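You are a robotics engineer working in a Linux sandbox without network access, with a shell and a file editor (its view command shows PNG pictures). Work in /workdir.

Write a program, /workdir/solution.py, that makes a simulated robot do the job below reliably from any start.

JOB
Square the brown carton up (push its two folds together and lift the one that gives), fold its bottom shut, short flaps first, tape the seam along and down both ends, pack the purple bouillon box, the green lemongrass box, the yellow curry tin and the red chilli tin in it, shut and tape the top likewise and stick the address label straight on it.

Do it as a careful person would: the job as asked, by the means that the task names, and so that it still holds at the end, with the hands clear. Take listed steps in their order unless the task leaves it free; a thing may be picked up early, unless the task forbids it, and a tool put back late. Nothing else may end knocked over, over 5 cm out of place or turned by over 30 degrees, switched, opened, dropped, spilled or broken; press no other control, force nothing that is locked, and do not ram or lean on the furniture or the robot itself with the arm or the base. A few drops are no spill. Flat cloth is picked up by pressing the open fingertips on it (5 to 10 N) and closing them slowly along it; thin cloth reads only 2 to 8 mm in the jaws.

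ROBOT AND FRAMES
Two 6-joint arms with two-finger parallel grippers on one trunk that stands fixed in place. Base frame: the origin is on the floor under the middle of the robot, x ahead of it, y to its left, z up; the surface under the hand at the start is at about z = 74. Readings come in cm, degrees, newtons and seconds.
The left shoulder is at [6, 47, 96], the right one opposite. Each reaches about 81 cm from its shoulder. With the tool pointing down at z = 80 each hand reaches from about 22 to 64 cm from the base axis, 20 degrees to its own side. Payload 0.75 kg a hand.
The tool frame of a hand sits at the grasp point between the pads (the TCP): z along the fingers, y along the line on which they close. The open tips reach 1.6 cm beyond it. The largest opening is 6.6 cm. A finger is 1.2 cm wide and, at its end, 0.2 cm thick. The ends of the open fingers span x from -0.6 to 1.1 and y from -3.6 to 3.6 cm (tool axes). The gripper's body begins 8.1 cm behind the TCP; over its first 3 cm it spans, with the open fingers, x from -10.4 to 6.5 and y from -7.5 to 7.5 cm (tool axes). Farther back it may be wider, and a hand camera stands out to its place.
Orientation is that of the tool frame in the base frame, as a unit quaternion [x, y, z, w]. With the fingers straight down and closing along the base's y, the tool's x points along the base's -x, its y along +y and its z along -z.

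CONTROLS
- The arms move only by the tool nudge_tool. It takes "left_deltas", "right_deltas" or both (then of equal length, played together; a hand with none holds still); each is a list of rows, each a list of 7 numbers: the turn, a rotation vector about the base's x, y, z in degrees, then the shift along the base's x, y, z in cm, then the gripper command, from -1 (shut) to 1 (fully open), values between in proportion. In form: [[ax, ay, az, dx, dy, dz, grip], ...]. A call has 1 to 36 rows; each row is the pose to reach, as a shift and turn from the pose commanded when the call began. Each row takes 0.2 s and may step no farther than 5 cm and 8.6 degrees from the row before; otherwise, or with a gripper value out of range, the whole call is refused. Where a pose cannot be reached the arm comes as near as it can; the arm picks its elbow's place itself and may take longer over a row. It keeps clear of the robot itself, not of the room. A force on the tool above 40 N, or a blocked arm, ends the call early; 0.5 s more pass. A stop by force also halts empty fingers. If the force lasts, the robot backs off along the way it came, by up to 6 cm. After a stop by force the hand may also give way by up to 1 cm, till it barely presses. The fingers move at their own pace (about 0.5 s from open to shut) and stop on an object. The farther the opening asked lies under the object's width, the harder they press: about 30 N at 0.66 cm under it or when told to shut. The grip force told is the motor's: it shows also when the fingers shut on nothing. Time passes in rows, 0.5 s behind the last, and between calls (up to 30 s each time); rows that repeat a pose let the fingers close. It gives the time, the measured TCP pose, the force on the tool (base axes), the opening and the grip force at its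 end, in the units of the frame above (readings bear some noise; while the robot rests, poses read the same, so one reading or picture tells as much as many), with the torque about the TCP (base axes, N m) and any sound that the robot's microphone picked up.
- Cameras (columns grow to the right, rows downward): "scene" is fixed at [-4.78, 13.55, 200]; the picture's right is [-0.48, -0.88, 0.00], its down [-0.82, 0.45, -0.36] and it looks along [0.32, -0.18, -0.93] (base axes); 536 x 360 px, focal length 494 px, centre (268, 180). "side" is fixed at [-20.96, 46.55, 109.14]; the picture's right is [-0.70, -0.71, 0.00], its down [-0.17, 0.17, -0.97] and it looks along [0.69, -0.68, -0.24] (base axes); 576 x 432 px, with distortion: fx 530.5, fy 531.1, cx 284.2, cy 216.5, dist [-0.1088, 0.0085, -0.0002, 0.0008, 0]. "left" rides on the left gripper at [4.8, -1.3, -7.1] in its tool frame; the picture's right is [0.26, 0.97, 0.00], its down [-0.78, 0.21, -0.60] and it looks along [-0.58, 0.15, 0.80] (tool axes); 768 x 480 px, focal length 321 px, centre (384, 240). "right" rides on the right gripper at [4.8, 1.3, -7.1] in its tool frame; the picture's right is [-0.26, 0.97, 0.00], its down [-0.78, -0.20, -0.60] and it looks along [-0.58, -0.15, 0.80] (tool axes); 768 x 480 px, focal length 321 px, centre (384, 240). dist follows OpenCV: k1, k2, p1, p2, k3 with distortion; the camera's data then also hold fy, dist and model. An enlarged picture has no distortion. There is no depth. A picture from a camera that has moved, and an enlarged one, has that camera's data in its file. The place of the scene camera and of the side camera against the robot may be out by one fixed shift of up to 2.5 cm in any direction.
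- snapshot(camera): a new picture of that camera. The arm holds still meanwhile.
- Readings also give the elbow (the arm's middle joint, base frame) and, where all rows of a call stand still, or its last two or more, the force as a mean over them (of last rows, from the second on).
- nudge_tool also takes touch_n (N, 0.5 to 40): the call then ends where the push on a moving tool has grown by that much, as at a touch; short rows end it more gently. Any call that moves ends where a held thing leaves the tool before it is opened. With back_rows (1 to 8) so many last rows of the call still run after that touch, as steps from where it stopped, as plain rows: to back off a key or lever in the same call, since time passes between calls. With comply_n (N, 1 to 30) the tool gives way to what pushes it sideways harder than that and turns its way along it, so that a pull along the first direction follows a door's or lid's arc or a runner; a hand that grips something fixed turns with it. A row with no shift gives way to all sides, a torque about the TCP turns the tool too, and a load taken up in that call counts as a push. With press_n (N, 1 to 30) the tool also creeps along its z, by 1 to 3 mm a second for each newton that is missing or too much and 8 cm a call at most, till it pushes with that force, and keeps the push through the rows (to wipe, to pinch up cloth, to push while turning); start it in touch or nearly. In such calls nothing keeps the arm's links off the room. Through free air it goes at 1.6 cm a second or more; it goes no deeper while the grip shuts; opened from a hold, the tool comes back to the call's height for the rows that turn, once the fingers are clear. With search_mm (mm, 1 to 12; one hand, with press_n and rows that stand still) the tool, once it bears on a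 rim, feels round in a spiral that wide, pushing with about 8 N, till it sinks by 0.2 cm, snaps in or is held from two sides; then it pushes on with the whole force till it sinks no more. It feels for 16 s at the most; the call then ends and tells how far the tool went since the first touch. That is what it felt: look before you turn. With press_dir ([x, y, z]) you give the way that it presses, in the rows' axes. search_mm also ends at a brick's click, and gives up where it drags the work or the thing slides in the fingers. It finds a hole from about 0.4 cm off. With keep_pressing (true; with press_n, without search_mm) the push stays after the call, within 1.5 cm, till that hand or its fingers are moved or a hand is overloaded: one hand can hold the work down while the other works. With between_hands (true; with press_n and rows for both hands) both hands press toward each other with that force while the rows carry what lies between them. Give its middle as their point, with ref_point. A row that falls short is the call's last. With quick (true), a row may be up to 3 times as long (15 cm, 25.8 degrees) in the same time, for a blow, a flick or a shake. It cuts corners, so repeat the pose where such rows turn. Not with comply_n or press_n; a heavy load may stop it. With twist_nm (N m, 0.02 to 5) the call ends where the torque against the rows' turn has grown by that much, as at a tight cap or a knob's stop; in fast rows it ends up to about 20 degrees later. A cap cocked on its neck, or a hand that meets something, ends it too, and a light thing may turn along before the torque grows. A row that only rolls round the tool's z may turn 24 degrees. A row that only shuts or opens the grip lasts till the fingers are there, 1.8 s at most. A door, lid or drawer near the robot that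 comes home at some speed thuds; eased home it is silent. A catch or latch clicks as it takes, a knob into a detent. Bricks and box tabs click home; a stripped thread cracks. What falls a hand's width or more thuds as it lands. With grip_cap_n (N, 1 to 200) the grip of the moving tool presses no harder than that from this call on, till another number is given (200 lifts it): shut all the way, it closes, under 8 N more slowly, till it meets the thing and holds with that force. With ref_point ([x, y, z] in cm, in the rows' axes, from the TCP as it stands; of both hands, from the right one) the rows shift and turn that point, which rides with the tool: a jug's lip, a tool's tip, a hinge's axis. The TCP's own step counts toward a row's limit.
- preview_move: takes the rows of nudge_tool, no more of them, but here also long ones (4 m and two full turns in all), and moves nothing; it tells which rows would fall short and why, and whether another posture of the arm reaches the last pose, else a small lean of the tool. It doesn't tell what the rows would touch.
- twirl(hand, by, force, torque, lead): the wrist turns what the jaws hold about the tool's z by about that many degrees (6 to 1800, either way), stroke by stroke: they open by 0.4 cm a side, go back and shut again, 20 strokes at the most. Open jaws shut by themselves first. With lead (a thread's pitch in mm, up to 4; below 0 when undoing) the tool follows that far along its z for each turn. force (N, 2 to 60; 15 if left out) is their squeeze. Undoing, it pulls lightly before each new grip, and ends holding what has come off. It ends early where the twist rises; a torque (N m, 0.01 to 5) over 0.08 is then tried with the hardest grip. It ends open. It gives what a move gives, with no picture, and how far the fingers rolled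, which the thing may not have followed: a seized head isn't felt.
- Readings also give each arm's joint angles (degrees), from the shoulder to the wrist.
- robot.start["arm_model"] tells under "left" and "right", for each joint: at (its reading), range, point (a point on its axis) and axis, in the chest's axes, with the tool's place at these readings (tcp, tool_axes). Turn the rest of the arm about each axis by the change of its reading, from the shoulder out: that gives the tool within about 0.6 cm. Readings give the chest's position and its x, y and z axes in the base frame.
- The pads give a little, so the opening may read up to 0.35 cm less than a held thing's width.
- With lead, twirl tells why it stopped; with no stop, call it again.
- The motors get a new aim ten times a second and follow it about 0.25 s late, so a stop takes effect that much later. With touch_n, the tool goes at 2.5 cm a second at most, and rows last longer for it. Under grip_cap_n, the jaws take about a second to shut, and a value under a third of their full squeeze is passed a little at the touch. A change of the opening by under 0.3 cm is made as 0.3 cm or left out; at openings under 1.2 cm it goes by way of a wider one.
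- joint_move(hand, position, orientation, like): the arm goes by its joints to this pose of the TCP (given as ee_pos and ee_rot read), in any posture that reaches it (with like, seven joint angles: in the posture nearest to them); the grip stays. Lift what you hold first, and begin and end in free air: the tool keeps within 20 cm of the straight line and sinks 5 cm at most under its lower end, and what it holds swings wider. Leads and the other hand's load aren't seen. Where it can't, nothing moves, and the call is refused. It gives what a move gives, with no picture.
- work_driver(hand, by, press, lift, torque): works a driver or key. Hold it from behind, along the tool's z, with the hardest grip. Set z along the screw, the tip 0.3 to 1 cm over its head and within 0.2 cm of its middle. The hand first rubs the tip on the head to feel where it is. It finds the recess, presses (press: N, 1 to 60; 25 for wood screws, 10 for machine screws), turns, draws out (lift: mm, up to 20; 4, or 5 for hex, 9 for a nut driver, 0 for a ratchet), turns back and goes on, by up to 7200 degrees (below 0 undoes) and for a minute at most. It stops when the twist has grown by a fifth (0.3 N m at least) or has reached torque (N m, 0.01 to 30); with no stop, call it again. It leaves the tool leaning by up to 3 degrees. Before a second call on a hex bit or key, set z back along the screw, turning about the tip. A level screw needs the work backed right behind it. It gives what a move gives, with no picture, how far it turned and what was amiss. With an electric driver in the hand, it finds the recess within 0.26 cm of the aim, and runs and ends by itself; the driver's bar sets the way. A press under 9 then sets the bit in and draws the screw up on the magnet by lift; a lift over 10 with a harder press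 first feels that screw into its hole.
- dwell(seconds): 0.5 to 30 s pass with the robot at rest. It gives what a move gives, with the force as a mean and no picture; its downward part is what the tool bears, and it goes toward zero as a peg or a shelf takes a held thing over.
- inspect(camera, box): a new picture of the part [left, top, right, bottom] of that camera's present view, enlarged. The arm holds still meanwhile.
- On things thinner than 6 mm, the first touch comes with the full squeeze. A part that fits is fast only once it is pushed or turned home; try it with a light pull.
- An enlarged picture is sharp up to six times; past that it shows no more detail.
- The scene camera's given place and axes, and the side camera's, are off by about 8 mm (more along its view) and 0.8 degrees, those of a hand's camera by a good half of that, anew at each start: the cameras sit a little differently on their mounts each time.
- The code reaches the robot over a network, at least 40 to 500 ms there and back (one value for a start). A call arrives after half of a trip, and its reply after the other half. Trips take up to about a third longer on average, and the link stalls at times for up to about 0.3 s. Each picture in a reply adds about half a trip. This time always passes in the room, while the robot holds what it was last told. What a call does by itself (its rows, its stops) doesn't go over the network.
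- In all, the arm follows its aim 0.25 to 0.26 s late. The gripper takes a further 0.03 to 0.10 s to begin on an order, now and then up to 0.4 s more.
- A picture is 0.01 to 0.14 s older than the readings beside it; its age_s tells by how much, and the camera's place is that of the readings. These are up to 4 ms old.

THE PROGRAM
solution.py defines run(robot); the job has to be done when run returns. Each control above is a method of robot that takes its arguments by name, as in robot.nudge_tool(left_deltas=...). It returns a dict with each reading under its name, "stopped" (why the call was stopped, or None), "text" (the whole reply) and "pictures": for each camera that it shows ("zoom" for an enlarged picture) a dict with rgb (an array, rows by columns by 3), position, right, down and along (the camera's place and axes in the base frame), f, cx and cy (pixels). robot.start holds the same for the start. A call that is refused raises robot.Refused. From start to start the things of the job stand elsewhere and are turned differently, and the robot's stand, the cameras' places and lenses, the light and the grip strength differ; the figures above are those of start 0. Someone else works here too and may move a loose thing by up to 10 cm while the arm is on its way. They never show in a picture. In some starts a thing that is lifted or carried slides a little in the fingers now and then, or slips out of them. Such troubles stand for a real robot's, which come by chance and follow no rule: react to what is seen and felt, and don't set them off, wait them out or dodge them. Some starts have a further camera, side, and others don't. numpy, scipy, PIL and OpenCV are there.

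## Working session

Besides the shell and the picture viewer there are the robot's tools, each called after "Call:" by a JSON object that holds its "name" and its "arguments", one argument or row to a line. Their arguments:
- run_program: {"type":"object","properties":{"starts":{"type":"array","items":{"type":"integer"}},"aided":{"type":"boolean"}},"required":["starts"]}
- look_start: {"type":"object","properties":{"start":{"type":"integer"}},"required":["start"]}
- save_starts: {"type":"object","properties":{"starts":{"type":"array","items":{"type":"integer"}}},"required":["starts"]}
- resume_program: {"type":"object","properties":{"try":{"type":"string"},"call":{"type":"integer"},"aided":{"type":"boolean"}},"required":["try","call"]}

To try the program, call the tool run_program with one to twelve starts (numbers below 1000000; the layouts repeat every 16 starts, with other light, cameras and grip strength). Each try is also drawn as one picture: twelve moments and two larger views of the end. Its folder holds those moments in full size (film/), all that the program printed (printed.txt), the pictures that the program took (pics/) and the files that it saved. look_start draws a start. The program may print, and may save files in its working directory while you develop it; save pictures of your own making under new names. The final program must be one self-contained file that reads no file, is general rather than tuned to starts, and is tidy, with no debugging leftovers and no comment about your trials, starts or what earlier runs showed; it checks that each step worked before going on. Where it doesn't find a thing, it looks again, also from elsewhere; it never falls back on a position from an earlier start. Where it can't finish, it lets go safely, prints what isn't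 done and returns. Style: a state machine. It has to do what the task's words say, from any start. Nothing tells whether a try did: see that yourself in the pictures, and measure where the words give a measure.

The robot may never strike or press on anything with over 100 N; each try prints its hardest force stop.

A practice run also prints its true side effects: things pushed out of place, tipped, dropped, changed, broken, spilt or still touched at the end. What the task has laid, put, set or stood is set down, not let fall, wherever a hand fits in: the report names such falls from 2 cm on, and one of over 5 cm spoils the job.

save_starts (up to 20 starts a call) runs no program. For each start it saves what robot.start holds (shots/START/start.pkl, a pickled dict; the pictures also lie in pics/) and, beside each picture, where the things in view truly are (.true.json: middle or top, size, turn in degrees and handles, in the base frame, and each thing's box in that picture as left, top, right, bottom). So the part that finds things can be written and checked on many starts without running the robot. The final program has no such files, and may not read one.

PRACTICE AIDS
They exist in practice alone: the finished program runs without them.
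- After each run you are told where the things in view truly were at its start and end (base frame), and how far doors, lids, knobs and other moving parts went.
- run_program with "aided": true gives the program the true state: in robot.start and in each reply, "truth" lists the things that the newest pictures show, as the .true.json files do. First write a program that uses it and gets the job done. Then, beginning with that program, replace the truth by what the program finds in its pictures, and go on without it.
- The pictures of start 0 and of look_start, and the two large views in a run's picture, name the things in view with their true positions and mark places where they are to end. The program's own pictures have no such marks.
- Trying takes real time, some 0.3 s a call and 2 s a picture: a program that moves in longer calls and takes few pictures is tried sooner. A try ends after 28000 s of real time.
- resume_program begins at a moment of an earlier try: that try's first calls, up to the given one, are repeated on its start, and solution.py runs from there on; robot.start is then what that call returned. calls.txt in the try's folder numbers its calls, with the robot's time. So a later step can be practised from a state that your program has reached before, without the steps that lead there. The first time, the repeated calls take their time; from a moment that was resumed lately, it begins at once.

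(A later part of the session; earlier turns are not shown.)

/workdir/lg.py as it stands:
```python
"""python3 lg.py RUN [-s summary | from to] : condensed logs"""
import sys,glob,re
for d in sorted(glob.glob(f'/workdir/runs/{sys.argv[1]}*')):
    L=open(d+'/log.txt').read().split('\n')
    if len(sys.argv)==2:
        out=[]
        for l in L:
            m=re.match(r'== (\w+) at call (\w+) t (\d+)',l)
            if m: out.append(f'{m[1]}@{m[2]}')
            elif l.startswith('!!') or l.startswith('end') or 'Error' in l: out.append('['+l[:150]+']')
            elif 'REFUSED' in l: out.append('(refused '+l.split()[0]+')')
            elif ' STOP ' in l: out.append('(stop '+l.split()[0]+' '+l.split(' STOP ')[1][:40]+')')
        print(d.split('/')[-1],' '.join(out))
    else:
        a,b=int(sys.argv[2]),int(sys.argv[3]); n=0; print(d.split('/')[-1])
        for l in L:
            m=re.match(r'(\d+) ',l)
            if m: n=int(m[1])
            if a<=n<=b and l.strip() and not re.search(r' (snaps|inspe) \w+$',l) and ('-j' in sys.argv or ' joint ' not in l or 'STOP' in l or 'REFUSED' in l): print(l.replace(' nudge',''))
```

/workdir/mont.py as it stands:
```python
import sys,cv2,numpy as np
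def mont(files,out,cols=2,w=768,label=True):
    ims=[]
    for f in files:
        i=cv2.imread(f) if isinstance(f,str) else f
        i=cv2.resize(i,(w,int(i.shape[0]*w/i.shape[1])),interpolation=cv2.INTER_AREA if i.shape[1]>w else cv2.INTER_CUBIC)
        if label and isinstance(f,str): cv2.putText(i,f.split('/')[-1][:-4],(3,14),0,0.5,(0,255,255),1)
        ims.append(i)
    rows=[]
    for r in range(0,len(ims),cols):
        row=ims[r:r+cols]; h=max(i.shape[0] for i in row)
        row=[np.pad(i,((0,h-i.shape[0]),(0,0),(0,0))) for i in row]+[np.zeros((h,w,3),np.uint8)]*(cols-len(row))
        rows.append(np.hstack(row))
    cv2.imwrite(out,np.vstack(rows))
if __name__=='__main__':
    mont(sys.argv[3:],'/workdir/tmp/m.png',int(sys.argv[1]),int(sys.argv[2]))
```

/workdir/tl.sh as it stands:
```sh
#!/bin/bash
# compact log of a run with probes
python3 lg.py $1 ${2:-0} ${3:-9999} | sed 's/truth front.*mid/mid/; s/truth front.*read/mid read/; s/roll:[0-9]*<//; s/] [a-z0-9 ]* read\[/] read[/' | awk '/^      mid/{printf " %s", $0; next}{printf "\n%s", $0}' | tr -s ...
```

Call:
{"name": "run_program", "arguments": {
  "starts": [116,89,107,79,119,61],
  "aided": true
}}

```text
start 116: the program ran to its end; ended at 593 s after 370 calls; force stops 0; side effects: none; picture: runs/140_start116/film.png
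truly, at the start (base frame, cm): brown carton middle [38.2, -7.2, 74.2], turned -80.0 degrees; purple bouillon box middle [37.1, 15.9, 75.6], turned -93.0 degrees; brown carton inside top [33.8, -8.0, 81.8], turned -80.0 degrees; green lemongrass box middle [35.2, 26.6, 75.7], turned -9.0 degrees; yellow curry tin middle [47.3, 11.6, 75.9], turned 154.0 degrees; red chilli tin middle [47.1, 21.9, 75.8], turned 43.0 degrees; address label middle [57.5, 16.6, 81.5], turned -80.0 degrees; brown carton left bottom flap middle [29.2, -5.3, 74.8], turned to 0.0 degrees (shut 90.0, open 0.0); brown carton left wall middle [37.5, -3.8, 74.8], turned to 2.0 degrees (shut 90.0, open 0.0); brown carton front bottom flap middle [29.4, -8.8, 74.2], turned to 0.0 degrees (shut 90.0, open 0.0); brown carton back bottom flap middle [32.1, -23.6, 75.1], turned to 0.0 degrees (shut 90.0, open 0.0); brown carton back wall middle [40.8, -22.0, 75.1], turned to 178.0 degrees (shut 90.0, open 0.0); blue toothpick holder middle [31.2, 38.5, 76.9], turned -90.0 degrees; brown carton left top flap middle [45.9, -2.3, 74.8], turned to 0.0 degrees (shut 90.0, open 0.0); brown carton front top flap middle [46.9, -5.7, 74.2], turned to 0.0 degrees (shut 90.0, open 0.0); black pepper shaker middle [38.4, 41.5, 76.8], turned -90.0 degrees
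truly, at the end (base frame, cm): brown carton middle [36.9, -19.9, 86.6], turned -38.0 degrees; purple bouillon box middle [37.1, 15.9, 75.6], turned -93.0 degrees; brown carton inside top [41.7, -13.9, 91.1], turned -38.0 degrees; green lemongrass box middle [35.2, 26.6, 75.7], turned -9.0 degrees; yellow curry tin middle [47.3, 11.6, 75.9], turned 154.0 degrees; red chilli tin middle [47.1, 21.9, 75.8], turned 43.0 degrees; address label middle [57.5, 16.6, 81.5], turned -80.0 degrees; wooden leg middle [41.1, -69.4, 78.0], turned -90.0 degrees; wooden leg middle [41.1, -63.8, 78.0], turned -90.0 degrees; wooden leg middle [41.1, -75.0, 78.0], turned -90.0 degrees; green dip pot middle [31.2, 62.2, 75.8], turned -90.0 degrees; wooden leg middle [41.1, -58.2, 78.0], turned -90.0 degrees; thumb nut middle [34.1, -67.5, 74.6], turned -90.0 degrees; snuffer lid middle [32.1, -75.4, 75.1], turned -90.0 degrees; thumb nut middle [34.1, -61.9, 74.6], turned -90.0 degrees; broth cup lid middle [38.4, 58.0, 75.4], turned -90.0 degrees
truly, parts that move: brown carton left bottom flap turns from 90 (shut) to 0 (open) degrees: 0 at the start, 0 to 152.4 on the way, 91.2 at the end; brown carton left wall turns from 90 (shut) to 0 (open) degrees: 2 at the start, 2 to 135 on the way, 87.4 at the end; brown carton front bottom flap turns from 90 (shut) to 0 (open) degrees: 0 at the start, -0.3 to 90.3 on the way, 90.3 at the end; brown carton back bottom flap turns from 90 (shut) to 0 (open) degrees: 0 at the start, -28 to 90.4 on the way, 90.4 at the end; brown carton back wall turns from 90 (shut) to 0 (open) degrees: 178 at the start, 45 to 178 on the way, 92.6 at the end; brown carton left top flap turns from 90 (shut) to 0 (open) degrees: 0 at the start, 0 to 0 on the way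, -0 at the end; brown carton front top flap turns from 90 (shut) to 0 (open) degrees: 0 at the start, -0.8 to 9.2 on the way, 0.1 at the end; brown carton right bottom flap turns from 90 (shut) to 0 (open) degrees: -0 at the start, -0.7 to 156.2 on the way, 94.9 at the end
fetch_gun: stopped in row 6 (right hand): the held thing left the tool; the commanded pose is now the measured one
while letting go: the gun has slipped from the hand

start 89: the program ran to its end; ended at 428 s after 328 calls; force stops 0; side effects: none; picture: runs/140_start89/film.png
truly, at the start (base frame, cm): brown carton middle [48.3, -12.5, 74.2], turned -102.0 degrees; purple bouillon box middle [27.0, -9.3, 75.6], turned -124.0 degrees; brown carton inside top [43.9, -11.6, 81.8], turned -102.0 degrees; green lemongrass box middle [29.4, 8.9, 75.7], turned 153.0 degrees; yellow curry tin middle [44.8, 7.2, 75.9], turned -115.0 degrees; red chilli tin middle [36.9, 17.5, 75.8], turned 82.0 degrees; address label middle [56.7, 9.0, 81.5], turned -103.0 degrees; brown carton back bottom flap middle [36.5, -25.3, 75.1], turned to 0.0 degrees (shut 90.0, open 0.0); brown carton front bottom flap middle [39.6, -10.6, 74.2], turned to 0.0 degrees (shut 90.0, open 0.0); brown carton left bottom flap middle [40.7, -7.3, 74.8], turned to 0.0 degrees (shut 90.0, open 0.0); brown carton back wall middle [45.2, -27.2, 75.1], turned to 178.0 degrees (shut 90.0, open 0.0); brown carton right bottom flap middle [36.1, -28.8, 74.4], turned to -0.0 degrees (shut 90.0, open 0.0); brown carton left wall middle [49.0, -9.1, 74.8], turned to 2.0 degrees (shut 90.0, open 0.0); brown carton right wall middle [44.4, -30.6, 74.4], turned to 2.0 degrees (shut 90.0, open 0.0); brown carton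 back top flap middle [53.9, -29.0, 75.1], turned to 0.0 degrees (shut 90.0, open 0.0); brown carton front top flap middle [57.0, -14.3, 74.2], turned to 0.0 degrees (shut 90.0, open 0.0)
truly, at the end (base frame, cm): brown carton middle [36.9, -20.1, 86.6], turned -41.0 degrees; purple bouillon box middle [28.0, 18.0, 75.6], turned -180.0 degrees; brown carton inside top [41.9, -14.3, 91.1], turned -41.0 degrees; green lemongrass box middle [29.4, 8.9, 75.7], turned 153.0 degrees; yellow curry tin middle [44.8, 7.2, 75.9], turned -115.0 degrees; red chilli tin middle [36.9, 17.5, 75.8], turned 82.0 degrees; address label middle [56.7, 9.0, 81.5], turned -103.0 degrees; wooden leg middle [36.1, -68.2, 78.0], turned -90.0 degrees; wooden leg middle [36.1, -73.8, 78.0], turned -90.0 degrees; wooden leg middle [36.1, -79.4, 78.0], turned -90.0 degrees; thumb nut middle [29.1, -66.3, 74.6], turned -90.0 degrees; thumb nut middle [29.1, -71.9, 74.6], turned -90.0 degrees; wooden leg middle [36.1, -85.0, 78.0], turned -90.0 degrees; thumb nut middle [29.1, -77.5, 74.6], turned -90.0 degrees; green dip pot middle [26.2, 52.2, 75.8], turned -90.0 degrees; snuffer lid middle [27.1, -85.4, 75.1], turned -90.0 degrees
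truly, parts that move: brown carton back bottom flap turns from 90 (shut) to 0 (open) degrees: 0 at the start, -27 to 90.4 on the way, 90.4 at the end; brown carton front bottom flap turns from 90 (shut) to 0 (open) degrees: 0 at the start, -1.5 to 90.3 on the way, 90.3 at the end; brown carton left bottom flap turns from 90 (shut) to 0 (open) degrees: 0 at the start, 0 to 149.8 on the way, 90.9 at the end; brown carton back wall turns from 90 (shut) to 0 (open) degrees: 178 at the start, 45 to 178 on the way, 92.6 at the end; brown carton right bottom flap turns from 90 (shut) to 0 (open) degrees: -0 at the start, -0.6 to 155.3 on the way, 93.8 at the end; brown carton left wall turns from 90 (shut) to 0 (open) degrees: 2 at the start, 2 to 135 on the way, 87.4 at the end; brown carton right wall turns from 90 (shut) to 0 (open) degrees: 2 at the start, 2 to 135 on the way, 87.4 at the end; brown carton back top flap turns from 90 (shut) to 0 (open) degrees: 0 at the start, -0.5 to 2.1 on the way, 1.3 at the end

start 107: the program ran to its end; ended at 379 s after 313 calls; force stops 0; side effects: none; picture: runs/140_start107/film.png
truly, at the start (base frame, cm): brown carton middle [36.9, -10.5, 74.2], turned -75.0 degrees; purple bouillon box middle [36.1, 9.2, 75.6], turned -2.0 degrees; brown carton inside top [32.6, -11.6, 81.8], turned -75.0 degrees; green lemongrass box middle [32.8, 19.5, 75.7], turned -74.0 degrees; yellow curry tin middle [52.4, 10.1, 75.9], turned -25.0 degrees; red chilli tin middle [51.6, 21.8, 75.8], turned 17.0 degrees; address label middle [63.4, 15.3, 81.5], turned -101.0 degrees; brown carton left wall middle [36.0, -7.1, 74.8], turned to 2.0 degrees (shut 90.0, open 0.0); brown carton left bottom flap middle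 [27.8, -9.2, 74.8], turned to 0.0 degrees (shut 90.0, open 0.0); brown carton front bottom flap middle [28.3, -12.7, 74.2], turned to 0.0 degrees (shut 90.0, open 0.0); brown carton left top flap middle [44.2, -4.9, 74.8], turned to 0.0 degrees (shut 90.0, open 0.0); blue toothpick holder middle [31.2, 33.5, 76.9], turned -90.0 degrees; brown carton front top flap middle [45.5, -8.2, 74.2], turned to 0.0 degrees (shut 90.0, open 0.0); black pepper shaker middle [38.4, 36.5, 76.8], turned -90.0 degrees; brown carton back wall middle [40.7, -25.0, 75.1], turned to 178.0 degrees (shut 90.0, open 0.0); brown carton back bottom flap middle [32.1, -27.2, 75.1], turned to 0.0 degrees (shut 90.0, open 0.0)
truly, at the end (base frame, cm): brown carton middle [36.0, -19.6, 86.6], turned -40.0 degrees; purple bouillon box middle [36.1, 9.2, 75.6], turned -2.0 degrees; brown carton inside top [40.8, -13.7, 91.1], turned -40.0 degrees; green lemongrass box middle [32.8, 19.5, 75.7], turned -74.0 degrees; yellow curry tin middle [52.4, 10.1, 75.9], turned -25.0 degrees; red chilli tin middle [51.6, 21.8, 75.8], turned 17.0 degrees; address label middle [63.4, 15.3, 81.5], turned -101.0 degrees; wooden leg middle [41.1, -68.8, 78.0], turned -90.0 degrees; wooden leg middle [41.1, -63.2, 78.0], turned -90.0 degrees; wooden leg middle [41.1, -80.0, 78.0], turned -90.0 degrees; thumb nut middle [34.1, -66.9, 74.6], turned -90.0 degrees; thumb nut middle [34.1, -72.5, 74.6], turned -90.0 degrees; thumb nut middle [34.1, -61.3, 74.6], turned -90.0 degrees; green dip pot middle [31.2, 57.2, 75.8], turned -90.0 degrees; broth cup lid middle [38.4, 53.0, 75.4], turned -90.0 degrees; thumb nut middle [40.6, -85.7, 74.6], turned -90.0 degrees
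truly, parts that move: brown carton left wall turns from 90 (shut) to 0 (open) degrees: 2 at the start, 2 to 135 on the way, 87.4 at the end; brown carton left bottom flap turns from 90 (shut) to 0 (open) degrees: 0 at the start, 0 to 152.3 on the way, 91.4 at the end; brown carton front bottom flap turns from 90 (shut) to 0 (open) degrees: 0 at the start, -1.5 to 90.3 on the way, 90.3 at the end; brown carton left top flap turns from 90 (shut) to 0 (open) degrees: 0 at the start, 0 to 0 on the way, -0 at the end; brown carton front top flap turns from 90 (shut) to 0 (open) degrees: 0 at the start, 0 to 11.2 on the way, 0.8 at the end; brown carton back wall turns from 90 (shut) to 0 (open) degrees: 178 at the start, 45 to 178 on the way, 92.6 at the end; brown carton back bottom flap turns from 90 (shut) to 0 (open) degrees: 0 at the start, -26.8 to 90.5 on the way, 90.5 at the end; brown carton back top flap turns from 90 (shut) to 0 (open) degrees: 0 at the start, -0.1 to 1.5 on the way, 1.5 at the end

start 79: the program ran to its end; ended at 509 s after 329 calls; force stops 0; side effects: none; picture: runs/140_start79/film.png
truly, at the start (base frame, cm): brown carton middle [45.5, -8.9, 74.2], turned -102.0 degrees; purple bouillon box middle [31.0, 7.4, 75.6], turned 2.0 degrees; brown carton inside top [41.2, -8.0, 81.8], turned -102.0 degrees; green lemongrass box middle [35.3, 17.6, 75.7], turned 170.0 degrees; yellow curry tin middle [47.6, 11.3, 75.9], turned 104.0 degrees; red chilli tin middle [47.9, 21.3, 75.8], turned 159.0 degrees; address label middle [58.3, 16.7, 81.5], turned -80.0 degrees; brown carton front bottom flap middle [36.8, -7.2, 74.2], turned to 0.0 degrees (shut 90.0, open 0.0); brown carton left bottom flap middle [37.9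, -3.8, 74.8], turned to 0.0 degrees (shut 90.0, open 0.0); brown carton back bottom flap middle [33.8, -21.8, 75.1], turned to 0.0 degrees (shut 90.0, open 0.0); brown carton left wall middle [46.2, -5.5, 74.8], turned to 2.0 degrees (shut 90.0, open 0.0); brown carton back wall middle [42.5, -23.6, 75.1], turned to 178.0 degrees (shut 90.0, open 0.0); brown carton right bottom flap middle [33.5, -25.4, 74.4], turned to -0.0 degrees (shut 90.0, open 0.0); blue toothpick holder middle [26.2, 33.5, 76.9], turned -90.0 degrees; black pepper shaker middle [33.4, 36.5, 76.8], turned -90.0 degrees; brown carton left top flap middle [54.5, -7.2, 74.8], turned to 0.0 degrees (shut 90.0, open 0.0)
truly, at the end (base frame, cm): brown carton middle [36.1, -18.7, 86.6], turned -42.0 degrees; purple bouillon box middle [31.0, 7.4, 75.6], turned 2.0 degrees; brown carton inside top [41.3, -13.0, 91.1], turned -42.0 degrees; green lemongrass box middle [35.3, 17.6, 75.7], turned 170.0 degrees; yellow curry tin middle [47.6, 11.3, 75.9], turned 104.0 degrees; red chilli tin middle [47.9, 21.3, 75.8], turned 159.0 degrees; address label middle [58.3, 16.7, 81.5], turned -80.0 degrees; wooden leg middle [36.1, -68.8, 78.0], turned -90.0 degrees; wooden leg middle [36.1, -63.2, 78.0], turned -90.0 degrees; wooden leg middle [36.1, -74.4, 78.0], turned -90.0 degrees; wooden leg middle [36.1, -80.0, 78.0], turned -90.0 degrees; thumb nut middle [29.1, -66.9, 74.6], turned -90.0 degrees; thumb nut middle [29.1, -72.5, 74.6], turned -90.0 degrees; thumb nut middle [29.1, -61.3, 74.6], turned -90.0 degrees; snuffer lid middle [27.1, -80.4, 75.1], turned -90.0 degrees; thumb nut middle [35.6, -85.7, 74.6], turned -90.0 degrees
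truly, parts that move: brown carton front bottom flap turns from 90 (shut) to 0 (open) degrees: 0 at the start, -1.5 to 90.4 on the way, 90.3 at the end; brown carton left bottom flap turns from 90 (shut) to 0 (open) degrees: 0 at the start, 0 to 155.6 on the way, 92.6 at the end; brown carton back bottom flap turns from 90 (shut) to 0 (open) degrees: 0 at the start, -25.6 to 90.5 on the way, 90.5 at the end; brown carton left wall turns from 90 (shut) to 0 (open) degrees: 2 at the start, 2 to 135 on the way, 87.4 at the end; brown carton back wall turns from 90 (shut) to 0 (open) degrees: 178 at the start, 45 to 178 on the way, 92.6 at the end; brown carton right bottom flap turns from 90 (shut) to 0 (open) degrees: -0 at the start, -0.4 to 156.9 on the way, 95.3 at the end; brown carton left top flap turns from 90 (shut) to 0 (open) degrees: 0 at the start, -0.3 to 0 on the way, -0.2 at the end; brown carton front top flap turns from 90 (shut) to 0 (open) degrees: 0 at the start, 0 to 10.4 on the way, 4.6 at the end

start 119: the program ran to its end; ended at 462 s after 371 calls; force stops 0; side effects: none; picture: runs/140_start119/film.png
truly, at the start (base frame, cm): brown carton middle [49.2, -17.8, 74.2], turned -107.0 degrees; purple bouillon box middle [26.9, -7.8, 75.6], turned 107.0 degrees; brown carton inside top [45.0, -16.4, 81.8], turned -107.0 degrees; green lemongrass box middle [26.4, 12.0, 75.7], turned -57.0 degrees; yellow curry tin middle [42.3, 2.2, 75.9], turned -106.0 degrees; red chilli tin middle [44.3, 13.0, 75.8], turned 22.0 degrees; address label middle [55.7, 8.0, 81.5], turned -66.0 degrees; brown carton back bottom flap middle [36.3, -29.4, 75.1], turned to 0.0 degrees (shut 90.0, open 0.0); brown carton back wall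 middle [44.8, -32.1, 75.1], turned to 178.0 degrees (shut 90.0, open 0.0); brown carton right bottom flap middle [35.6, -32.9, 74.4], turned to -0.0 degrees (shut 90.0, open 0.0); brown carton front bottom flap middle [40.8, -15.1, 74.2], turned to 0.0 degrees (shut 90.0, open 0.0); brown carton left bottom flap middle [42.2, -11.9, 74.8], turned to 0.0 degrees (shut 90.0, open 0.0); brown carton left wall middle [50.3, -14.4, 74.8], turned to 2.0 degrees (shut 90.0, open 0.0); brown carton back top flap middle [53.3, -34.7, 75.1], turned to 0.0 degrees (shut 90.0, open 0.0); brown carton front top flap middle [57.7, -20.4, 74.2], turned to 0.0 degrees (shut 90.0, open 0.0); brown carton left top flap middle [58.4, -16.9, 74.8], turned to 0.0 degrees (shut 90.0, open 0.0)
truly, at the end (base frame, cm): brown carton middle [35.4, -20.7, 86.6], turned -38.0 degrees; purple bouillon box middle [27.2, -0.2, 75.6], turned -150.0 degrees; brown carton inside top [40.2, -14.7, 91.1], turned -38.0 degrees; green lemongrass box middle [26.4, 12.0, 75.7], turned -57.0 degrees; yellow curry tin middle [39.3, 5.9, 75.9], turned -106.0 degrees; red chilli tin middle [44.3, 13.0, 75.8], turned 22.0 degrees; address label middle [55.7, 8.0, 81.5], turned -66.0 degrees; wooden leg middle [36.1, -68.2, 78.0], turned -90.0 degrees; wooden leg middle [36.1, -73.8, 78.0], turned -90.0 degrees; wooden leg middle [36.1, -79.4, 78.0], turned -90.0 degrees; thumb nut middle [29.1, -66.3, 74.6], turned -90.0 degrees; thumb nut middle [29.1, -71.9, 74.6], turned -90.0 degrees; wooden leg middle [36.1, -85.0, 78.0], turned -90.0 degrees; thumb nut middle [29.1, -77.5, 74.6], turned -90.0 degrees; snuffer lid middle [27.1, -85.4, 75.1], turned -90.0 degrees; steel drip dish middle [49.6, -68.5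, 75.0], turned -90.0 degrees
truly, parts that move: brown carton back bottom flap turns from 90 (shut) to 0 (open) degrees: 0 at the start, -17.7 to 90.5 on the way, 90.5 at the end; brown carton back wall turns from 90 (shut) to 0 (open) degrees: 178 at the start, 45 to 178 on the way, 92.6 at the end; brown carton right bottom flap turns from 90 (shut) to 0 (open) degrees: -0 at the start, -1.2 to 158 on the way, 95.7 at the end; brown carton front bottom flap turns from 90 (shut) to 0 (open) degrees: 0 at the start, -1.5 to 90.3 on the way, 90.3 at the end; brown carton left bottom flap turns from 90 (shut) to 0 (open) degrees: 0 at the start, 0 to 152.8 on the way, 91.3 at the end; brown carton left wall turns from 90 (shut) to 0 (open) degrees: 2 at the start, 2 to 135 on the way, 87.4 at the end; brown carton back top flap turns from 90 (shut) to 0 (open) degrees: 0 at the start, -0.6 to 1.9 on the way, 1.9 at the end; brown carton front top flap turns from 90 (shut) to 0 (open) degrees: 0 at the start, 0 to 11.1 on the way, 0.1 at the end

start 61: the program ran to its end; ended at 783 s after 449 calls; force stops 0; side effects: none; picture: runs/140_start61/film.png
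truly, at the start (base frame, cm): brown carton middle [42.7, -23.6, 74.2], turned -82.0 degrees; purple bouillon box middle [33.8, -0.9, 75.6], turned 157.0 degrees; brown carton inside top [38.3, -24.2, 81.8], turned -82.0 degrees; green lemongrass box middle [32.9, 10.7, 75.7], turned -48.0 degrees; yellow curry tin middle [44.5, -6.1, 75.9], turned -116.0 degrees; red chilli tin middle [52.9, 10.4, 75.8], turned -53.0 degrees; address label middle [61.4, 6.8, 81.5], turned -93.0 degrees; blue toothpick holder middle [31.2, 23.5, 76.9], turned -90.0 degrees; brown carton back wall middle [44.9, -38.4, 75.1], turned to 178.0 degrees (shut 90.0, open 0.0); brown carton back bottom flap middle [36.1, -39.7, 75.1], turned to 0.0 degrees (shut 90.0, open 0.0); brown carton front bottom flap middle [33.9, -24.9, 74.2], turned to 0.0 degrees (shut 90.0, open 0.0); brown carton left wall middle [42.2, -20.1, 74.8], turned to 2.0 degrees (shut 90.0, open 0.0); brown carton left bottom flap middle [33.8, -21.4, 74.8], turned to 0.0 degrees (shut 90.0, open 0.0); black pepper shaker middle [38.4, 26.5, 76.8], turned -90.0 degrees; brown carton right bottom flap middle [37.0, -43.1, 74.4], turned to -0.0 degrees (shut 90.0, open 0.0); brown carton back top flap middle [53.7, -37.1, 75.1], turned to 0.0 degrees (shut 90.0, open 0.0)
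truly, at the end (base frame, cm): brown carton middle [37.6, -19.6, 86.6], turned -40.0 degrees; purple bouillon box middle [43.6, 7.2, 75.6], turned 90.0 degrees; brown carton inside top [42.5, -13.7, 91.1], turned -40.0 degrees; green lemongrass box middle [32.9, 10.7, 75.7], turned -48.0 degrees; yellow curry tin middle [30.1, 1.2, 75.9], turned -117.0 degrees; red chilli tin middle [52.9, 10.4, 75.8], turned -53.0 degrees; address label middle [61.4, 6.8, 81.5], turned -93.0 degrees; wooden leg middle [41.1, -73.2, 78.0], turned -90.0 degrees; wooden leg middle [41.1, -78.8, 78.0], turned -90.0 degrees; thumb nut middle [34.1, -71.3, 74.6], turned -90.0 degrees; thumb nut middle [34.1, -76.9, 74.6], turned -90.0 degrees; wooden leg middle [41.1, -84.4, 78.0], turned -90.0 degrees; thumb nut middle [34.1, -82.5, 74.6], turned -90.0 degrees; wooden leg middle [41.1, -90.0, 78.0], turned -90.0 degrees; snuffer lid middle [32.1, -90.4, 75.1], turned -90.0 degrees; red tape gun middle [53.6, -59.3, 76.9], turned 6.0 degrees
truly, parts that move: brown carton back wall turns from 90 (shut) to 0 (open) degrees: 178 at the start, 45 to 178 on the way, 92.6 at the end; brown carton back bottom flap turns from 90 (shut) to 0 (open) degrees: 0 at the start, -26.8 to 90.4 on the way, 90.4 at the end; brown carton front bottom flap turns from 90 (shut) to 0 (open) degrees: 0 at the start, -1.5 to 90.3 on the way, 90.3 at the end; brown carton left wall turns from 90 (shut) to 0 (open) degrees: 2 at the start, 2 to 135 on the way, 87.4 at the end; brown carton left bottom flap turns from 90 (shut) to 0 (open) degrees: 0 at the start, 0 to 153.1 on the way, 91.1 at the end; brown carton right bottom flap turns from 90 (shut) to 0 (open) degrees: -0 at the start, -0.2 to 153.5 on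 the way, 93.2 at the end; brown carton back top flap turns from 90 (shut) to 0 (open) degrees: 0 at the start, -0.7 to 1.5 on the way, 0.4 at the end; brown carton front top flap turns from 90 (shut) to 0 (open) degrees: 0 at the start, 0 to 10.6 on the way, 0.8 at the end
make_room: stopped (left hand): the held thing left the tool; the commanded pose is now the measured one
while letting go: lost the purple bouillon box
make_room: stopped in row 4 (left hand): the held thing left the tool; the commanded pose is now the measured one
while letting go: lost the yellow curry tin
return_gun: stopped in row 7 (right hand): the held thing left the tool; the commanded pose is now the measured one
```

```bash
cd /workdir && for s in 61 89; do echo; echo $s; grep '^GUN\|^!!' runs/140_start$s/log.txt | sed 's/<[a-z_]*:[0-9]*//; s/  */ /g' | cut -c5-150; done
```

```text
61
ake_room: stopped (left hand): the held thing left the tool; the commanded pose is now the measured one
hile letting go: lost the purple bouillon box
ake_room: stopped in row 4 (left hand): the held thing left the tool; the commanded pose is now the measured one
hile letting go: lost the yellow curry tin
322 fetch_gun:1775 tip [ 48.9 -60.8 93.2] centre [ 4.48 -1.5 4.05] handle ['[-1.48 0.24 -3.18]'] w 2.19 G 20.8
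324 fetch_gun:1775 tip [ 46.1 -60. 109.7] centre [ 4.51 -1.45 3.91] handle ['[-1.44 0.33 -3.32]'] w 2.19 G 21.0
326 fetch_gun:1775 tip [ 42.7 -56.9 115.1] centre [ 4.28 -1.29 4.02] handle ['[-1.61 0.43 -3.25]'] w 2.19 G 21.5
328 fetch_gun:1775 tip [ 43.4 -53.9 115.3] centre [ 3.87 -1.35 4.01] handle ['[-2.06 0.4 -3.18]'] w 2.19 G 21.3
330 fetch_gun:1775 tip [ 43.7 -50.7 115.6] centre [ 3.57 -1.82 4.03] handle ['[-2.37 -0.01 -3.24]'] w 2.19 G 21.0
332 fetch_gun:1775 tip [ 44. -47.5 115.6] centre [ 3.88 -2.19 4. ] handle ['[-2.08 -0.43 -3.25]'] w 2.19 G 20.8
334 fetch_gun:1775 tip [ 50.2 -35.9 113.5] centre [ 4.02 -2.26 4.1 ] handle ['[-1.8 -0.55 -3.13]'] w 2.19 G 20.9
336 fetch_gun:1775 tip [ 55. -28.2 112.5] centre [ 4.1 -2.26 4.02] handle ['[-1.75 -0.51 -3.23]'] w 2.19 G 20.8
338 hang_gun:1784 tip [ 57.4 -26. 111.6] centre [ 4.13 -2.28 4.03] handle ['[-1.8 -0.52 -3.23]'] w 2.19 G 21.4
342 roll:1821 tip [ 57. -25. 112.5] centre [ 4.13 -2.26 4.05] handle ['[-1.8 -0.58 -3.17]'] w 2.19 G 20.9
346 roll:1821 tip [ 58. -26.2 107. ] centre [ 4.07 -2.24 4.02] handle ['[-1.83 -0.51 -3.17]'] w 2.19 G 21.4
348 roll:1821 tip [ 57.6 -25.2 105.6] centre [ 4.06 -2.17 4.02] handle ['[-1.87 -0.54 -3.29]'] w 2.19 G 20.7
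350 roll:1821 tip [ 56. -24. 105.8] centre [ 4.05 -2.41 3.9 ] handle ['[-1.84 -0.3 -3.2 ]'] w 2.2 G 20.9
352 roll:1821 tip [ 57.8 -25.5 106. ] centre [ 4.1 -2.26 4.09] handle ['[-1.85 -0.46 -3.16]'] w 2.19 G 21.1
356 roll:1821 tip [ 57.8 -25.4 106.2] centre [ 4.09 -2.3 4.01] handle ['[-1.83 -0.46 -3.13]'] w 2.19 G 21.1
358 roll:1821 tip [ 55.7 -23.8 106. ] centre [ 4.03 -2.62 4.01] handle ['[-1.8 -0.08 -3.16]'] w 2.26 G 21.6
360 roll:1821 tip [ 57.4 -25.5 106.2] centre [ 4.16 -2.22 4.23] handle ['[-1.69 -0.41 -3.09]'] w 2.19 G 20.8
364 roll:1821 tip [ 57.5 -25.5 106.6] centre [ 4.16 -2.31 4.18] handle ['[-1.7 -0.45 -3. ]'] w 2.19 G 20.8
366 roll:1821 tip [ 56.1 -23.7 106.4] centre [ 4.12 -2.63 4.09] handle ['[-1.64 -0.09 -2.97]'] w 2.28 G 21.2
368 roll:1821 tip [ 57.8 -25.8 106.4] centre [ 4.24 -2.28 4.32] handle ['[-1.57 -0.42 -2.89]'] w 2.19 G 20.7
370 roll:1821 tip [ 57.9 -25.7 108.9] centre [ 4.28 -2.29 4.41] handle ['[-1.63 -0.46 -2.85]'] w 2.19 G 21.4
372 roll:1821 tip [ 55.9 -23.7 108.6] centre [ 4.2 -2.71 4.25] handle ['[-1.49 -0.11 -2.86]'] w 2.28 G 20.9
374 roll:1821 tip [ 57.7 -25.7 108.8] centre [ 4.27 -2.34 4.58] handle ['[-1.52 -0.42 -2.77]'] w 2.19 G 20.8
376 roll:1821 tip [ 51.3 -19.7 113.5] centre [ 4.32 -2.3 4.59] handle ['[-1.5 -0.48 -2.68]'] w 2.19 G 21.5
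382 roll:1821 tip [ 45. -14.5 112.4] centre [ 4.43 -2.25 4.44] handle ['[-1.63 -0.51 -2.7 ]'] w 2.19 G 21.3
389 roll:1821 tip [ 35.7 -6.1 113.4] centre [ 4.4 -2.25 4.34] handle ['[-1.73 -0.52 -2.75]'] w 2.19 G 21.1
391 roll:1821 tip [ 21. 6.6 106.2] centre [ 4.63 -2.16 4.62] handle ['[-1.56 -0.48 -2.44]'] w 2.19 G 21.2
393 roll:1821 tip [ 21.9 6.6 103.6] centre [ 4.62 -2.15 4.61] handle ['[-1.55 -0.49 -2.47]'] w 2.19 G 20.7
395 roll:1821 tip [ 23.6 5.3 103. ] centre [ 4.82 -1.7 4.68] handle ['[-1.55 -0.7 -2.42]'] w 2.26 G 20.9
397 roll:1821 tip [ 21.4 6.9 103.1] centre [ 4.76 -1.68 4.67] handle ['[-1.54 -0.72 -2.39]'] w 2.26 G 20.9
399 roll:1821 tip [ 21.4 7. 101.7] centre [ 4.77 -1.69 4.72] handle ['[-1.51 -0.75 -2.37]'] w 2.26 G 21.4
401 roll:1821 tip [ 24. 4.9 100.9] centre [ 4.81 -1.47 4.83] handle ['[-1.49 -0.79 -2.35]'] w 2.34 G 21.0
403 roll:1821 tip [ 21.5 6.8 101.6] centre [ 4.75 -1.55 4.72] handle ['[-1.47 -0.94 -2.38]'] w 2.32 G 21.3
405 roll:1821 tip [ 26.2 2.8 103.8] centre [ 4.77 -1.58 4.68] handle ['[-1.53 -0.93 -2.36]'] w 2.32 G 20.9
407 roll:1821 tip [ 27.6 1.4 105.2] centre [ 4.68 -1.6 4.72] handle ['[-1.54 -0.92 -2.38]'] w 2.32 G 21.5
409 roll:1821 tip [ 24.2 4.2 110.9] centre [ 4.75 -1.66 4.71] handle ['[-1.55 -0.98 -2.36]'] w 2.32 G 21.3
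414 lay_gun:1910 tip [ 37.2 -7.4 114.5] centre [ 4.42 -1.6 4.84] handle ['[-1.44 -0.89 -2.54]'] w 2.3 G 21.0
416 lay_gun:1910 tip [ 51.6 -20.5 114.7] centre [ 4.37 -1.98 4.85] handle ['[-1.47 -0.67 -2.53]'] w 2.22 G 21.2
418 lay_gun:1910 tip [ 49.6 -36.3 114.8] centre [ 4.44 -2.08 4.73] handle ['[-1.32 -0.73 -2.67]'] w 2.2 G 21.0
420 lay_gun:1910 tip [ 44. -47.5 115.4] centre [ 4.15 -2.04 4.85] handle ['[-1.58 -0.61 -2.55]'] w 2.2 G 20.8
422 lay_gun:1910 tip [ 43.8 -50.7 115.4] centre [ 3.93 -1.51 4.86] handle ['[-1.84 -0.21 -2.51]'] w 2.2 G 20.8
424 lay_gun:1910 tip [ 43.3 -53.8 115.6] centre [ 4.15 -1.13 4.85] handle ['[-1.62 0.3 -2.5 ]'] w 2.2 G 20.7
426 lay_gun:1910 tip [ 42.6 -57. 115.5] centre [ 4.69 -1.07 4.88] handle ['[-1.14 0.33 -2.51]'] w 2.2 G 20.7
eturn_gun: stopped in row 7 (right hand): the held thing left the tool; the commanded pose is now the measured one

89
232 fetch_gun:1775 tip [ 42.2 -48.2 93.7] centre [ 3.8 -1.59 3.84] handle ['[-2.02 0.04 -3.52]'] w 2.18 G 20.5
234 fetch_gun:1775 tip [ 43.4 -48.2 112.3] centre [ 3.87 -1.69 3.84] handle ['[-2.07 -0. -3.5 ]'] w 2.18 G 20.7
236 fetch_gun:1775 tip [ 43.9 -45.5 115.1] centre [ 3.97 -1.53 3.88] handle ['[-2. 0.16 -3.48]'] w 2.18 G 20.8
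238 fetch_gun:1775 tip [ 43.8 -42.3 115.2] centre [ 4.06 -1.54 3.85] handle ['[-1.83 0.13 -3.45]'] w 2.18 G 21.0
240 fetch_gun:1775 tip [ 49.7 -34. 113.3] centre [ 4.1 -1.55 3.87] handle ['[-1.79 0.09 -3.45]'] w 2.18 G 21.4
242 fetch_gun:1775 tip [ 54.4 -28.9 112.2] centre [ 4.13 -1.69 3.74] handle ['[-1.79 0.07 -3.52]'] w 2.18 G 21.0
244 hang_gun:1784 tip [ 56.7 -26.7 111.6] centre [ 4.13 -1.65 3.83] handle ['[-1.76 0.14 -3.46]'] w 2.18 G 20.9
248 roll:1821 tip [ 56.5 -26.1 112.3] centre [ 4.11 -1.68 3.79] handle ['[-1.74 0.07 -3.5 ]'] w 2.18 G 20.6
252 roll:1821 tip [ 57.5 -27.1 106.7] centre [ 4.1 -1.6 3.84] handle ['[-1.8 0.06 -3.48]'] w 2.18 G 21.1
254 roll:1821 tip [ 57.3 -26.1 105.6] centre [ 4.11 -1.65 3.81] handle ['[-1.73 0.03 -3.43]'] w 2.18 G 21.1
256 roll:1821 tip [ 56. -24.9 105.1] centre [ 4.12 -1.82 3.79] handle ['[-1.67 0.17 -3.41]'] w 2.2 G 21.1
258 roll:1821 tip [ 57.8 -26.6 105.4] centre [ 4.21 -1.69 3.86] handle ['[-1.7 0.06 -3.44]'] w 2.18 G 21.9
260 roll:1821 tip [ 57.8 -26.5 108.4] centre [ 4.13 -1.7 3.88] handle ['[-1.75 0.08 -3.45]'] w 2.18 G 20.8
262 roll:1821 tip [ 55.6 -24.6 108.2] centre [ 4.16 -1.87 3.8 ] handle ['[-1.66 0.25 -3.36]'] w 2.22 G 21.1
264 roll:1821 tip [ 57.5 -26.4 108.3] centre [ 4.24 -1.74 3.94] handle ['[-1.7 0.12 -3.33]'] w 2.18 G 21.0
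266 roll:1821 tip [ 51.1 -20.6 112.7] centre [ 4.11 -1.71 3.93] handle ['[-1.69 0.17 -3.33]'] w 2.18 G 21.0
272 roll:1821 tip [ 44.8 -15. 112. ] centre [ 4.19 -1.63 3.85] handle ['[-1.92 0.08 -3.23]'] w 2.18 G 20.7
279 roll:1821 tip [ 35.7 -6.4 112.7] centre [ 4.3 -1.58 3.83] handle ['[-1.93 0.15 -3.14]'] w 2.18 G 20.7
281 roll:1821 tip [ 21.7 6.3 105.8] centre [ 4.15 -1.57 3.81] handle ['[-2.03 0.14 -3.19]'] w 2.18 G 21.0
283 roll:1821 tip [ 21.8 5.8 102.6] centre [ 4.25 -1.52 3.88] handle ['[-1.95 0.17 -3.16]'] w 2.18 G 20.8
285 roll:1821 tip [ 23.5 4.7 103.1] centre [ 4.34 -1.34 3.77] handle ['[-2.05 -0.01 -3.14]'] w 2.21 G 20.7
287 roll:1821 tip [ 21.6 6.4 103.2] centre [ 4.35 -1.4 4.14] handle ['[-1.75 -0.05 -3.06]'] w 2.21 G 21.3
289 roll:1821 tip [ 21.6 6.2 101.6] centre [ 4.35 -1.33 4.13] handle ['[-1.73 0.03 -3.04]'] w 2.21 G 21.6
291 roll:1821 tip [ 23.9 4.3 100.7] centre [ 4.55 -1.03 4.18] handle ['[-1.76 -0.26 -3. ]'] w 2.3 G 20.7
293 roll:1821 tip [ 21.5 6.3 101. ] centre [ 4.55 -1.05 4.21] handle ['[-1.76 -0.22 -2.98]'] w 2.3 G 21.3
295 roll:1821 tip [ 26.2 2.3 103.3] centre [ 4.5 -1.03 4.17] handle ['[-1.69 -0.33 -3.03]'] w 2.3 G 21.3
297 roll:1821 tip [ 27.6 0.9 104.7] centre [ 4.47 -1.08 4.16] handle ['[-1.67 -0.35 -3.04]'] w 2.3 G 21.1
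299 roll:1821 tip [ 24.2 3.8 110.1] centre [ 4.46 -1.04 4.26] handle ['[-1.73 -0.29 -2.94]'] w 2.3 G 20.7
304 lay_gun:1910 tip [ 36.9 -8.3 113.8] centre [ 4.44 -0.97 4.38] handle ['[-1.5 -0.29 -3.04]'] w 2.29 G 21.2
306 lay_gun:1910 tip [ 51.1 -21.5 113.9] centre [ 4.35 -1.3 4.32] handle ['[-1.53 -0.27 -3.07]'] w 2.25 G 20.9
308 lay_gun:1910 tip [ 46.9 -36.5 114.9] centre [ 4.47 -1.26 4.28] handle ['[-1.45 -0.25 -3.11]'] w 2.24 G 20.3
310 lay_gun:1910 tip [ 43.8 -43.2 115.2] centre [ 4.4 -1.24 4.34] handle ['[-1.52 -0.21 -3.07]'] w 2.24 G 21.1
312 lay_gun:1910 tip [ 43.9 -46.4 115.4] centre [ 4.22 -1.27 4.31] handle ['[-1.58 -0.21 -3. ]'] w 2.24 G 20.8
314 lay_gun:1910 tip [ 44.8 -48.6 106.6] centre [ 4.18 -1.3 4.36] handle ['[-1.67 -0.28 -2.94]'] w 2.24 G 21.3
316 lay_gun:1910 tip [ 45.9 -49.3 98. ] centre [ 4.16 -1.33 4.4 ] handle ['[-1.68 -0.25 -3. ]'] w 2.24 G 21.0
318 lay_gun:1911 tip [ 44.2 -48.8 89.9] centre [ 4.15 -1.3 4.36] handle ['[-1.79 -0.22 -3.04]'] w 2.24 G 20.9
320 lay_gun:1911 tip [ 40. -47.7 83.3] centre [ 5.17 -1.58 2.18] handle ['[-3.42 0.07 -1.66]'] w 2.19 G 20.8
322 lay_gun:1911 tip [ 42. -48.2 75.6] centre [ 5.09 -1.63 0.01] handle ['[-4.29 0.06 0.01]'] w 2.18 G 21.4
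325 lay_gun:1914 tip [ 42.4 -48.3 86.9] centre [ 4.56 -1.48 11.66] handle ['[-4.82 0.18 11.59]'] w 6.59 G 0.0
```

```bash
cd /workdir && for s in 116 107 79 119; do echo; echo $s; grep '^GUN\|^!!' runs/140_start$s/log.txt | sed 's/<[a-z_]*:[0-9]*//; s/  */ /g' | cut -c4-150 | grep -v 'roll:' | awk 'NR<=3 || /lay_gun:1910/' | sed -n '1,4p;8,12p'; done; ./tl.sh 140_start61 424 449 260 | cut -c1-260; python3 mont.py 4 1500 runs/140_start61/g{336,409,414,418,420,422,424,426}.jpg
```

```text
116
fetch_gun: stopped in row 6 (right hand): the held thing left the tool; the commanded pose is now the measured one
while letting go: the gun has slipped from the hand
 258 fetch_gun:1775 tip [ 39.4 -45.6 93.5] centre [ 4.3 -1.87 3.99] handle ['[-1.53 -0.07 -3.37]'] w 2.19 G 23.5
 342 lay_gun:1910 tip [ 35.6 -8.1 113.4] centre [ 3.95 -1.28 4.69] handle ['[-1.86 -0.27 -2.74]'] w 2.24 G 23.9
 350 lay_gun:1910 tip [ 43.4 -41.9 115.1] centre [ 3.94 -1.21 4.6 ] handle ['[-1.84 0.23 -2.97]'] w 2.2 G 23.8
 352 lay_gun:1910 tip [ 43.6 -43.6 115.2] centre [ 4.33 -1.3 4.53] handle ['[-1.41 0.12 -2.96]'] w 2.2 G 24.4
 354 lay_gun:1910 tip [ 43.7 -45. 115.2] centre [ 4.48 -1.62 4.54] handle ['[-1.34 -0.12 -2.91]'] w 2.2 G 24.1
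 356 lay_gun:1910 tip [ 42.5 -44.5 100.5] centre [ 4.49 -1.66 4.55] handle ['[-1.2 -0.21 -2.82]'] w 2.2 G 23.5
 358 lay_gun:1910 tip [ 42.4 -44.4 97.8] centre [ 4.45 -1.7 4.53] handle ['[-1.27 -0.25 -2.89]'] w 2.2 G 23.6

107
 217 fetch_gun:1775 tip [ 41.7 -43.4 93.4] centre [ 3.77 -2.01 3.71] handle ['[-2.57 -0.3 -3.2 ]'] w 2.18 G 27.0
 219 fetch_gun:1775 tip [ 43.2 -43.2 112.2] centre [ 3.83 -2.09 3.76] handle ['[-2.43 -0.33 -3.24]'] w 2.18 G 26.9
 221 fetch_gun:1775 tip [ 43.7 -41.4 115. ] centre [ 3.54 -1.89 3.81] handle ['[-2.58 -0.14 -3.22]'] w 2.18 G 27.4
 289 lay_gun:1910 tip [ 36.3 -7.9 113.3] centre [ 4.25 -1. 4.13] handle ['[-1.99 0.15 -2.95]'] w 2.22 G 27.3
 297 lay_gun:1910 tip [ 43.7 -42.2 115.2] centre [ 3.49 -2.01 5.12] handle ['[-1.72 -0.3 -2.64]'] w 2.18 G 26.6
 299 lay_gun:1910 tip [ 44.9 -43.8 103.7] centre [ 3.64 -2.07 5.09] handle ['[-1.62 -0.29 -2.62]'] w 2.18 G 26.7
 301 lay_gun:1910 tip [ 45.5 -44. 98.2] centre [ 3.72 -2.04 5.12] handle ['[-1.66 -0.34 -2.59]'] w 2.18 G 27.1

79
 217 fetch_gun:1775 tip [ 36. -51. 93.3] centre [ 3.99 -2.21 4.16] handle ['[-1.63 -0.27 -3.18]'] w 2.17 G 24.7
 219 fetch_gun:1775 tip [ 39.4 -51.5 109.4] centre [ 3.98 -2.19 4.25] handle ['[-1.68 -0.28 -3.16]'] w 2.17 G 25.1
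 221 fetch_gun:1775 tip [ 43.8 -50.7 114.9] centre [ 4.22 -2.13 4.3 ] handle ['[-1.51 -0.31 -3.15]'] w 2.17 G 25.0
 301 lay_gun:1910 tip [ 37.1 -7.7 113.4] centre [ 4.15 -0.71 4.46] handle ['[-1.67 0.2 -3.08]'] w 2.25 G 25.0
 309 lay_gun:1910 tip [ 44. -46.8 114.9] centre [ 4.43 -1.43 4.67] handle ['[-1.26 0.08 -2.81]'] w 2.19 G 24.8
 311 lay_gun:1910 tip [ 43.9 -49.2 114.9] centre [ 4.47 -1.78 4.73] handle ['[-1.21 -0.21 -2.77]'] w 2.19 G 25.2
 313 lay_gun:1910 tip [ 43.7 -51.3 114.9] centre [ 4.33 -2.06 4.69] handle ['[-1.42 -0.46 -2.72]'] w 2.19 G 25.1
 315 lay_gun:1910 tip [ 39.8 -50.7 101. ] centre [ 4.13 -2.15 4.76] handle ['[-1.57 -0.53 -2.71]'] w 2.19 G 25.3
 317 lay_gun:1910 tip [ 39.1 -50.5 98.1] centre [ 4.14 -2.04 4.75] handle ['[-1.54 -0.54 -2.73]'] w 2.19 G 25.2

119
 255 fetch_gun:1775 tip [ 37.9 -52.6 93.6] centre [ 4.53 -1.57 3.01] handle ['[-3.22 0.13 -2.25]'] w 2.17 G 33.6
 257 fetch_gun:1775 tip [ 40.3 -53.1 109.7] centre [ 4.56 -1.47 3.14] handle ['[-2.98 0.2 -2.32]'] w 2.17 G 33.2
 259 fetch_gun:1775 tip [ 43.7 -52.4 115. ] centre [ 4.56 -1.69 3.19] handle ['[-3. 0.11 -2.35]'] w 2.17 G 33.1
 341 lay_gun:1910 tip [ 35.2 -8.1 113.8] centre [ 4.92 -1.32 3.79] handle ['[-1.34 -0.14 -3.3 ]'] w 2.2 G 33.7
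 349 lay_gun:1910 tip [ 44.1 -47.3 115.2] centre [ 4.55 -2.09 4.31] handle ['[-1.41 -0.49 -2.93]'] w 2.17 G 32.2
 351 lay_gun:1910 tip [ 44.1 -49.5 115.2] centre [ 4.16 -1.96 4.4 ] handle ['[-1.77 -0.44 -2.89]'] w 2.17 G 32.6
 353 lay_gun:1910 tip [ 43.9 -51.8 115.2] centre [ 3.99 -1.68 4.37] handle ['[-1.88 -0.03 -2.89]'] w 2.17 G 31.8
 355 lay_gun:1910 tip [ 43.2 -53.4 112.2] centre [ 4.05 -1.37 4.43] handle ['[-1.78 0.2 -2.87]'] w 2.17 G 32.6
 357 lay_gun:1910 tip [ 41. -52.4 98.2] centre [ 4.04 -1.53 4.41] handle ['[-1.88 0.1 -2.9 ]'] w 2.17 G 32.2

140_start61
GUN 424 lay_gun:1910<return_gun:1921 tip [ 43.3 -53.8 115.6] centre [ 4.15 -1.13 4.85] handle ['[-1.62 0.3 -2.5 ]'] w 2.2 G 20.7
425 730s lay_gun:1910<return_gun:1921 R7 tip[42.6 -57 115.5] lag[0.1 0 -0.1] a0 F[6 -2 0] w2.20
GUN 426 lay_gun:1910<return_gun:1921 tip [ 42.6 -57. 115.5] centre [ 4.69 -1.07 4.88] handle ['[-1.14 0.33 -2.51]'] w 2.2 G 20.7
427 733s lay_gun:1910<return_gun:1921 R7 tip[45.5 -59.6 108.5] lag[-0 -0.1 -0.4] a0 F[-1 -0 -0] w0.00 | heard: thud STOP stopped in row 7 (right hand): the held thing left the tool; the commanded pose is now the measured one
 return_gun:1921 lay_gun:1910 move:329 move:441 play:2246 play:422
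 truth front[ 37.6 -19.6 86.6] yaw -40.0 tilt 90 
!! return_gun: stopped in row 7 (right hand): the held thing left the tool; the commanded pose is now the measured one
431 737s clear:1327<let_go:1335 R2 tip[45.5 -59.6 108.6] lag[-0 -0 -0.1] a0 F[1 -0 -4] w2.51
432 738s clear:1327<let_go:1335 L2 tip[32.5 69.5 104.5] lag[0.1 0 -0.1] a0 F[2 2 1] w6.59
== find_gun at call 433 t 742 cpu 57
 fit 435_086 red share 0.61 n 67 x[41. -47.7 -24.7] sd 0.08 | tin [52.9, 10.4, 75.8] -53.0 t0 | gun [41.6, -47.5, 76.7] -23.0 t174
 fit 436_087 card share 0.91 n 277 x[42.2 -14. -39.6 87.1 90. 90. 90. 90. 2.7 -2.3 -2.4 1.6] sd 0.04
 truth front[37.6 -19.6 86.6] yaw -40.0 tilt 90 
437 746s rescue_gun:1978<find_gun:1937 R1 tip[32.6 -68.9 104.6] lag[0.1 -0.1 0 ] a0 F[0 -1 -4] w5.00
 fit 439_088 red share 0.92 n 45 x[41.5 -48. -24.6] sd 0.23 | tin [52.9, 10.4, 75.8] -53.0 t0 | gun [41.6, -47.4, 76.7] -24.0 t175
440 752s rescue_gun:1982<find_gun:1937 R6 tip[30.4 -40.7 75.5] lag[-0.3 -0.1 -0.2] a0 F[1 1 3] w5.00
441 753s rescue_gun:1983<find_gun:1937 R2 tip[30.4 -40.8 75.5] lag[-0.3 -0 -0.2] a1 F[2 1 14] w2.19
442 762s rescue_gun:1988<find_gun:1937 R36 tip[43.1 -56.1 114.9] lag[-0.2 0.1 0.5] a1 F[0 0 -4] w2.19
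443 768s rescue_gun:1988<find_gun:1937 R27 tip[64.6 -59.6 104.5] lag[0.2 0.2 1.4] a2 F[-12 4 -7] w2.20
444 775s rescue_gun:1990<find_gun:1937 R32 tip[41.4 -62.2 75.6] lag[-0.2 -0 -0.1] a0 F[-2 1 7] w2.19
445 777s rescue_gun:1991<find_gun:1937 R2 tip[41.3 -62.1 75.4] lag[-0 -0.1 0.1] a0 F[-0 0 2] w4.98
446 779s rescue_gun:1992<find_gun:1937 R5 tip[41.2 -62.2 86.3] lag[-0 -0 0.2] a0 F[-1 1 -4] w4.98
== find_gun at call 446 t 779 cpu 59
 fit 449_089 red share 0.89 n 121 x[52.9 -59.1 5.8] sd 0.05 | tin [52.9, 10.4, 75.8] -53.0 t0 | gun [53.6, -59.3, 76.9] 6.0 t0
== check_tape at call 447 t 781 cpu 59
stopped
end t 781 cpu 59
```

View /workdir/tmp/m.png

```text
read_image /workdir/tmp/m.png failed: ret.returncode=1, ret.stderr=b'convert: the picture is 6000x1874 pixels; each side may be at most 4096\n'
```

```bash
cd /workdir && python3 mont.py 4 384 runs/140_start61/g{336,409,414,418,420,422,424,426}.jpg
```

```text
(no output)
```

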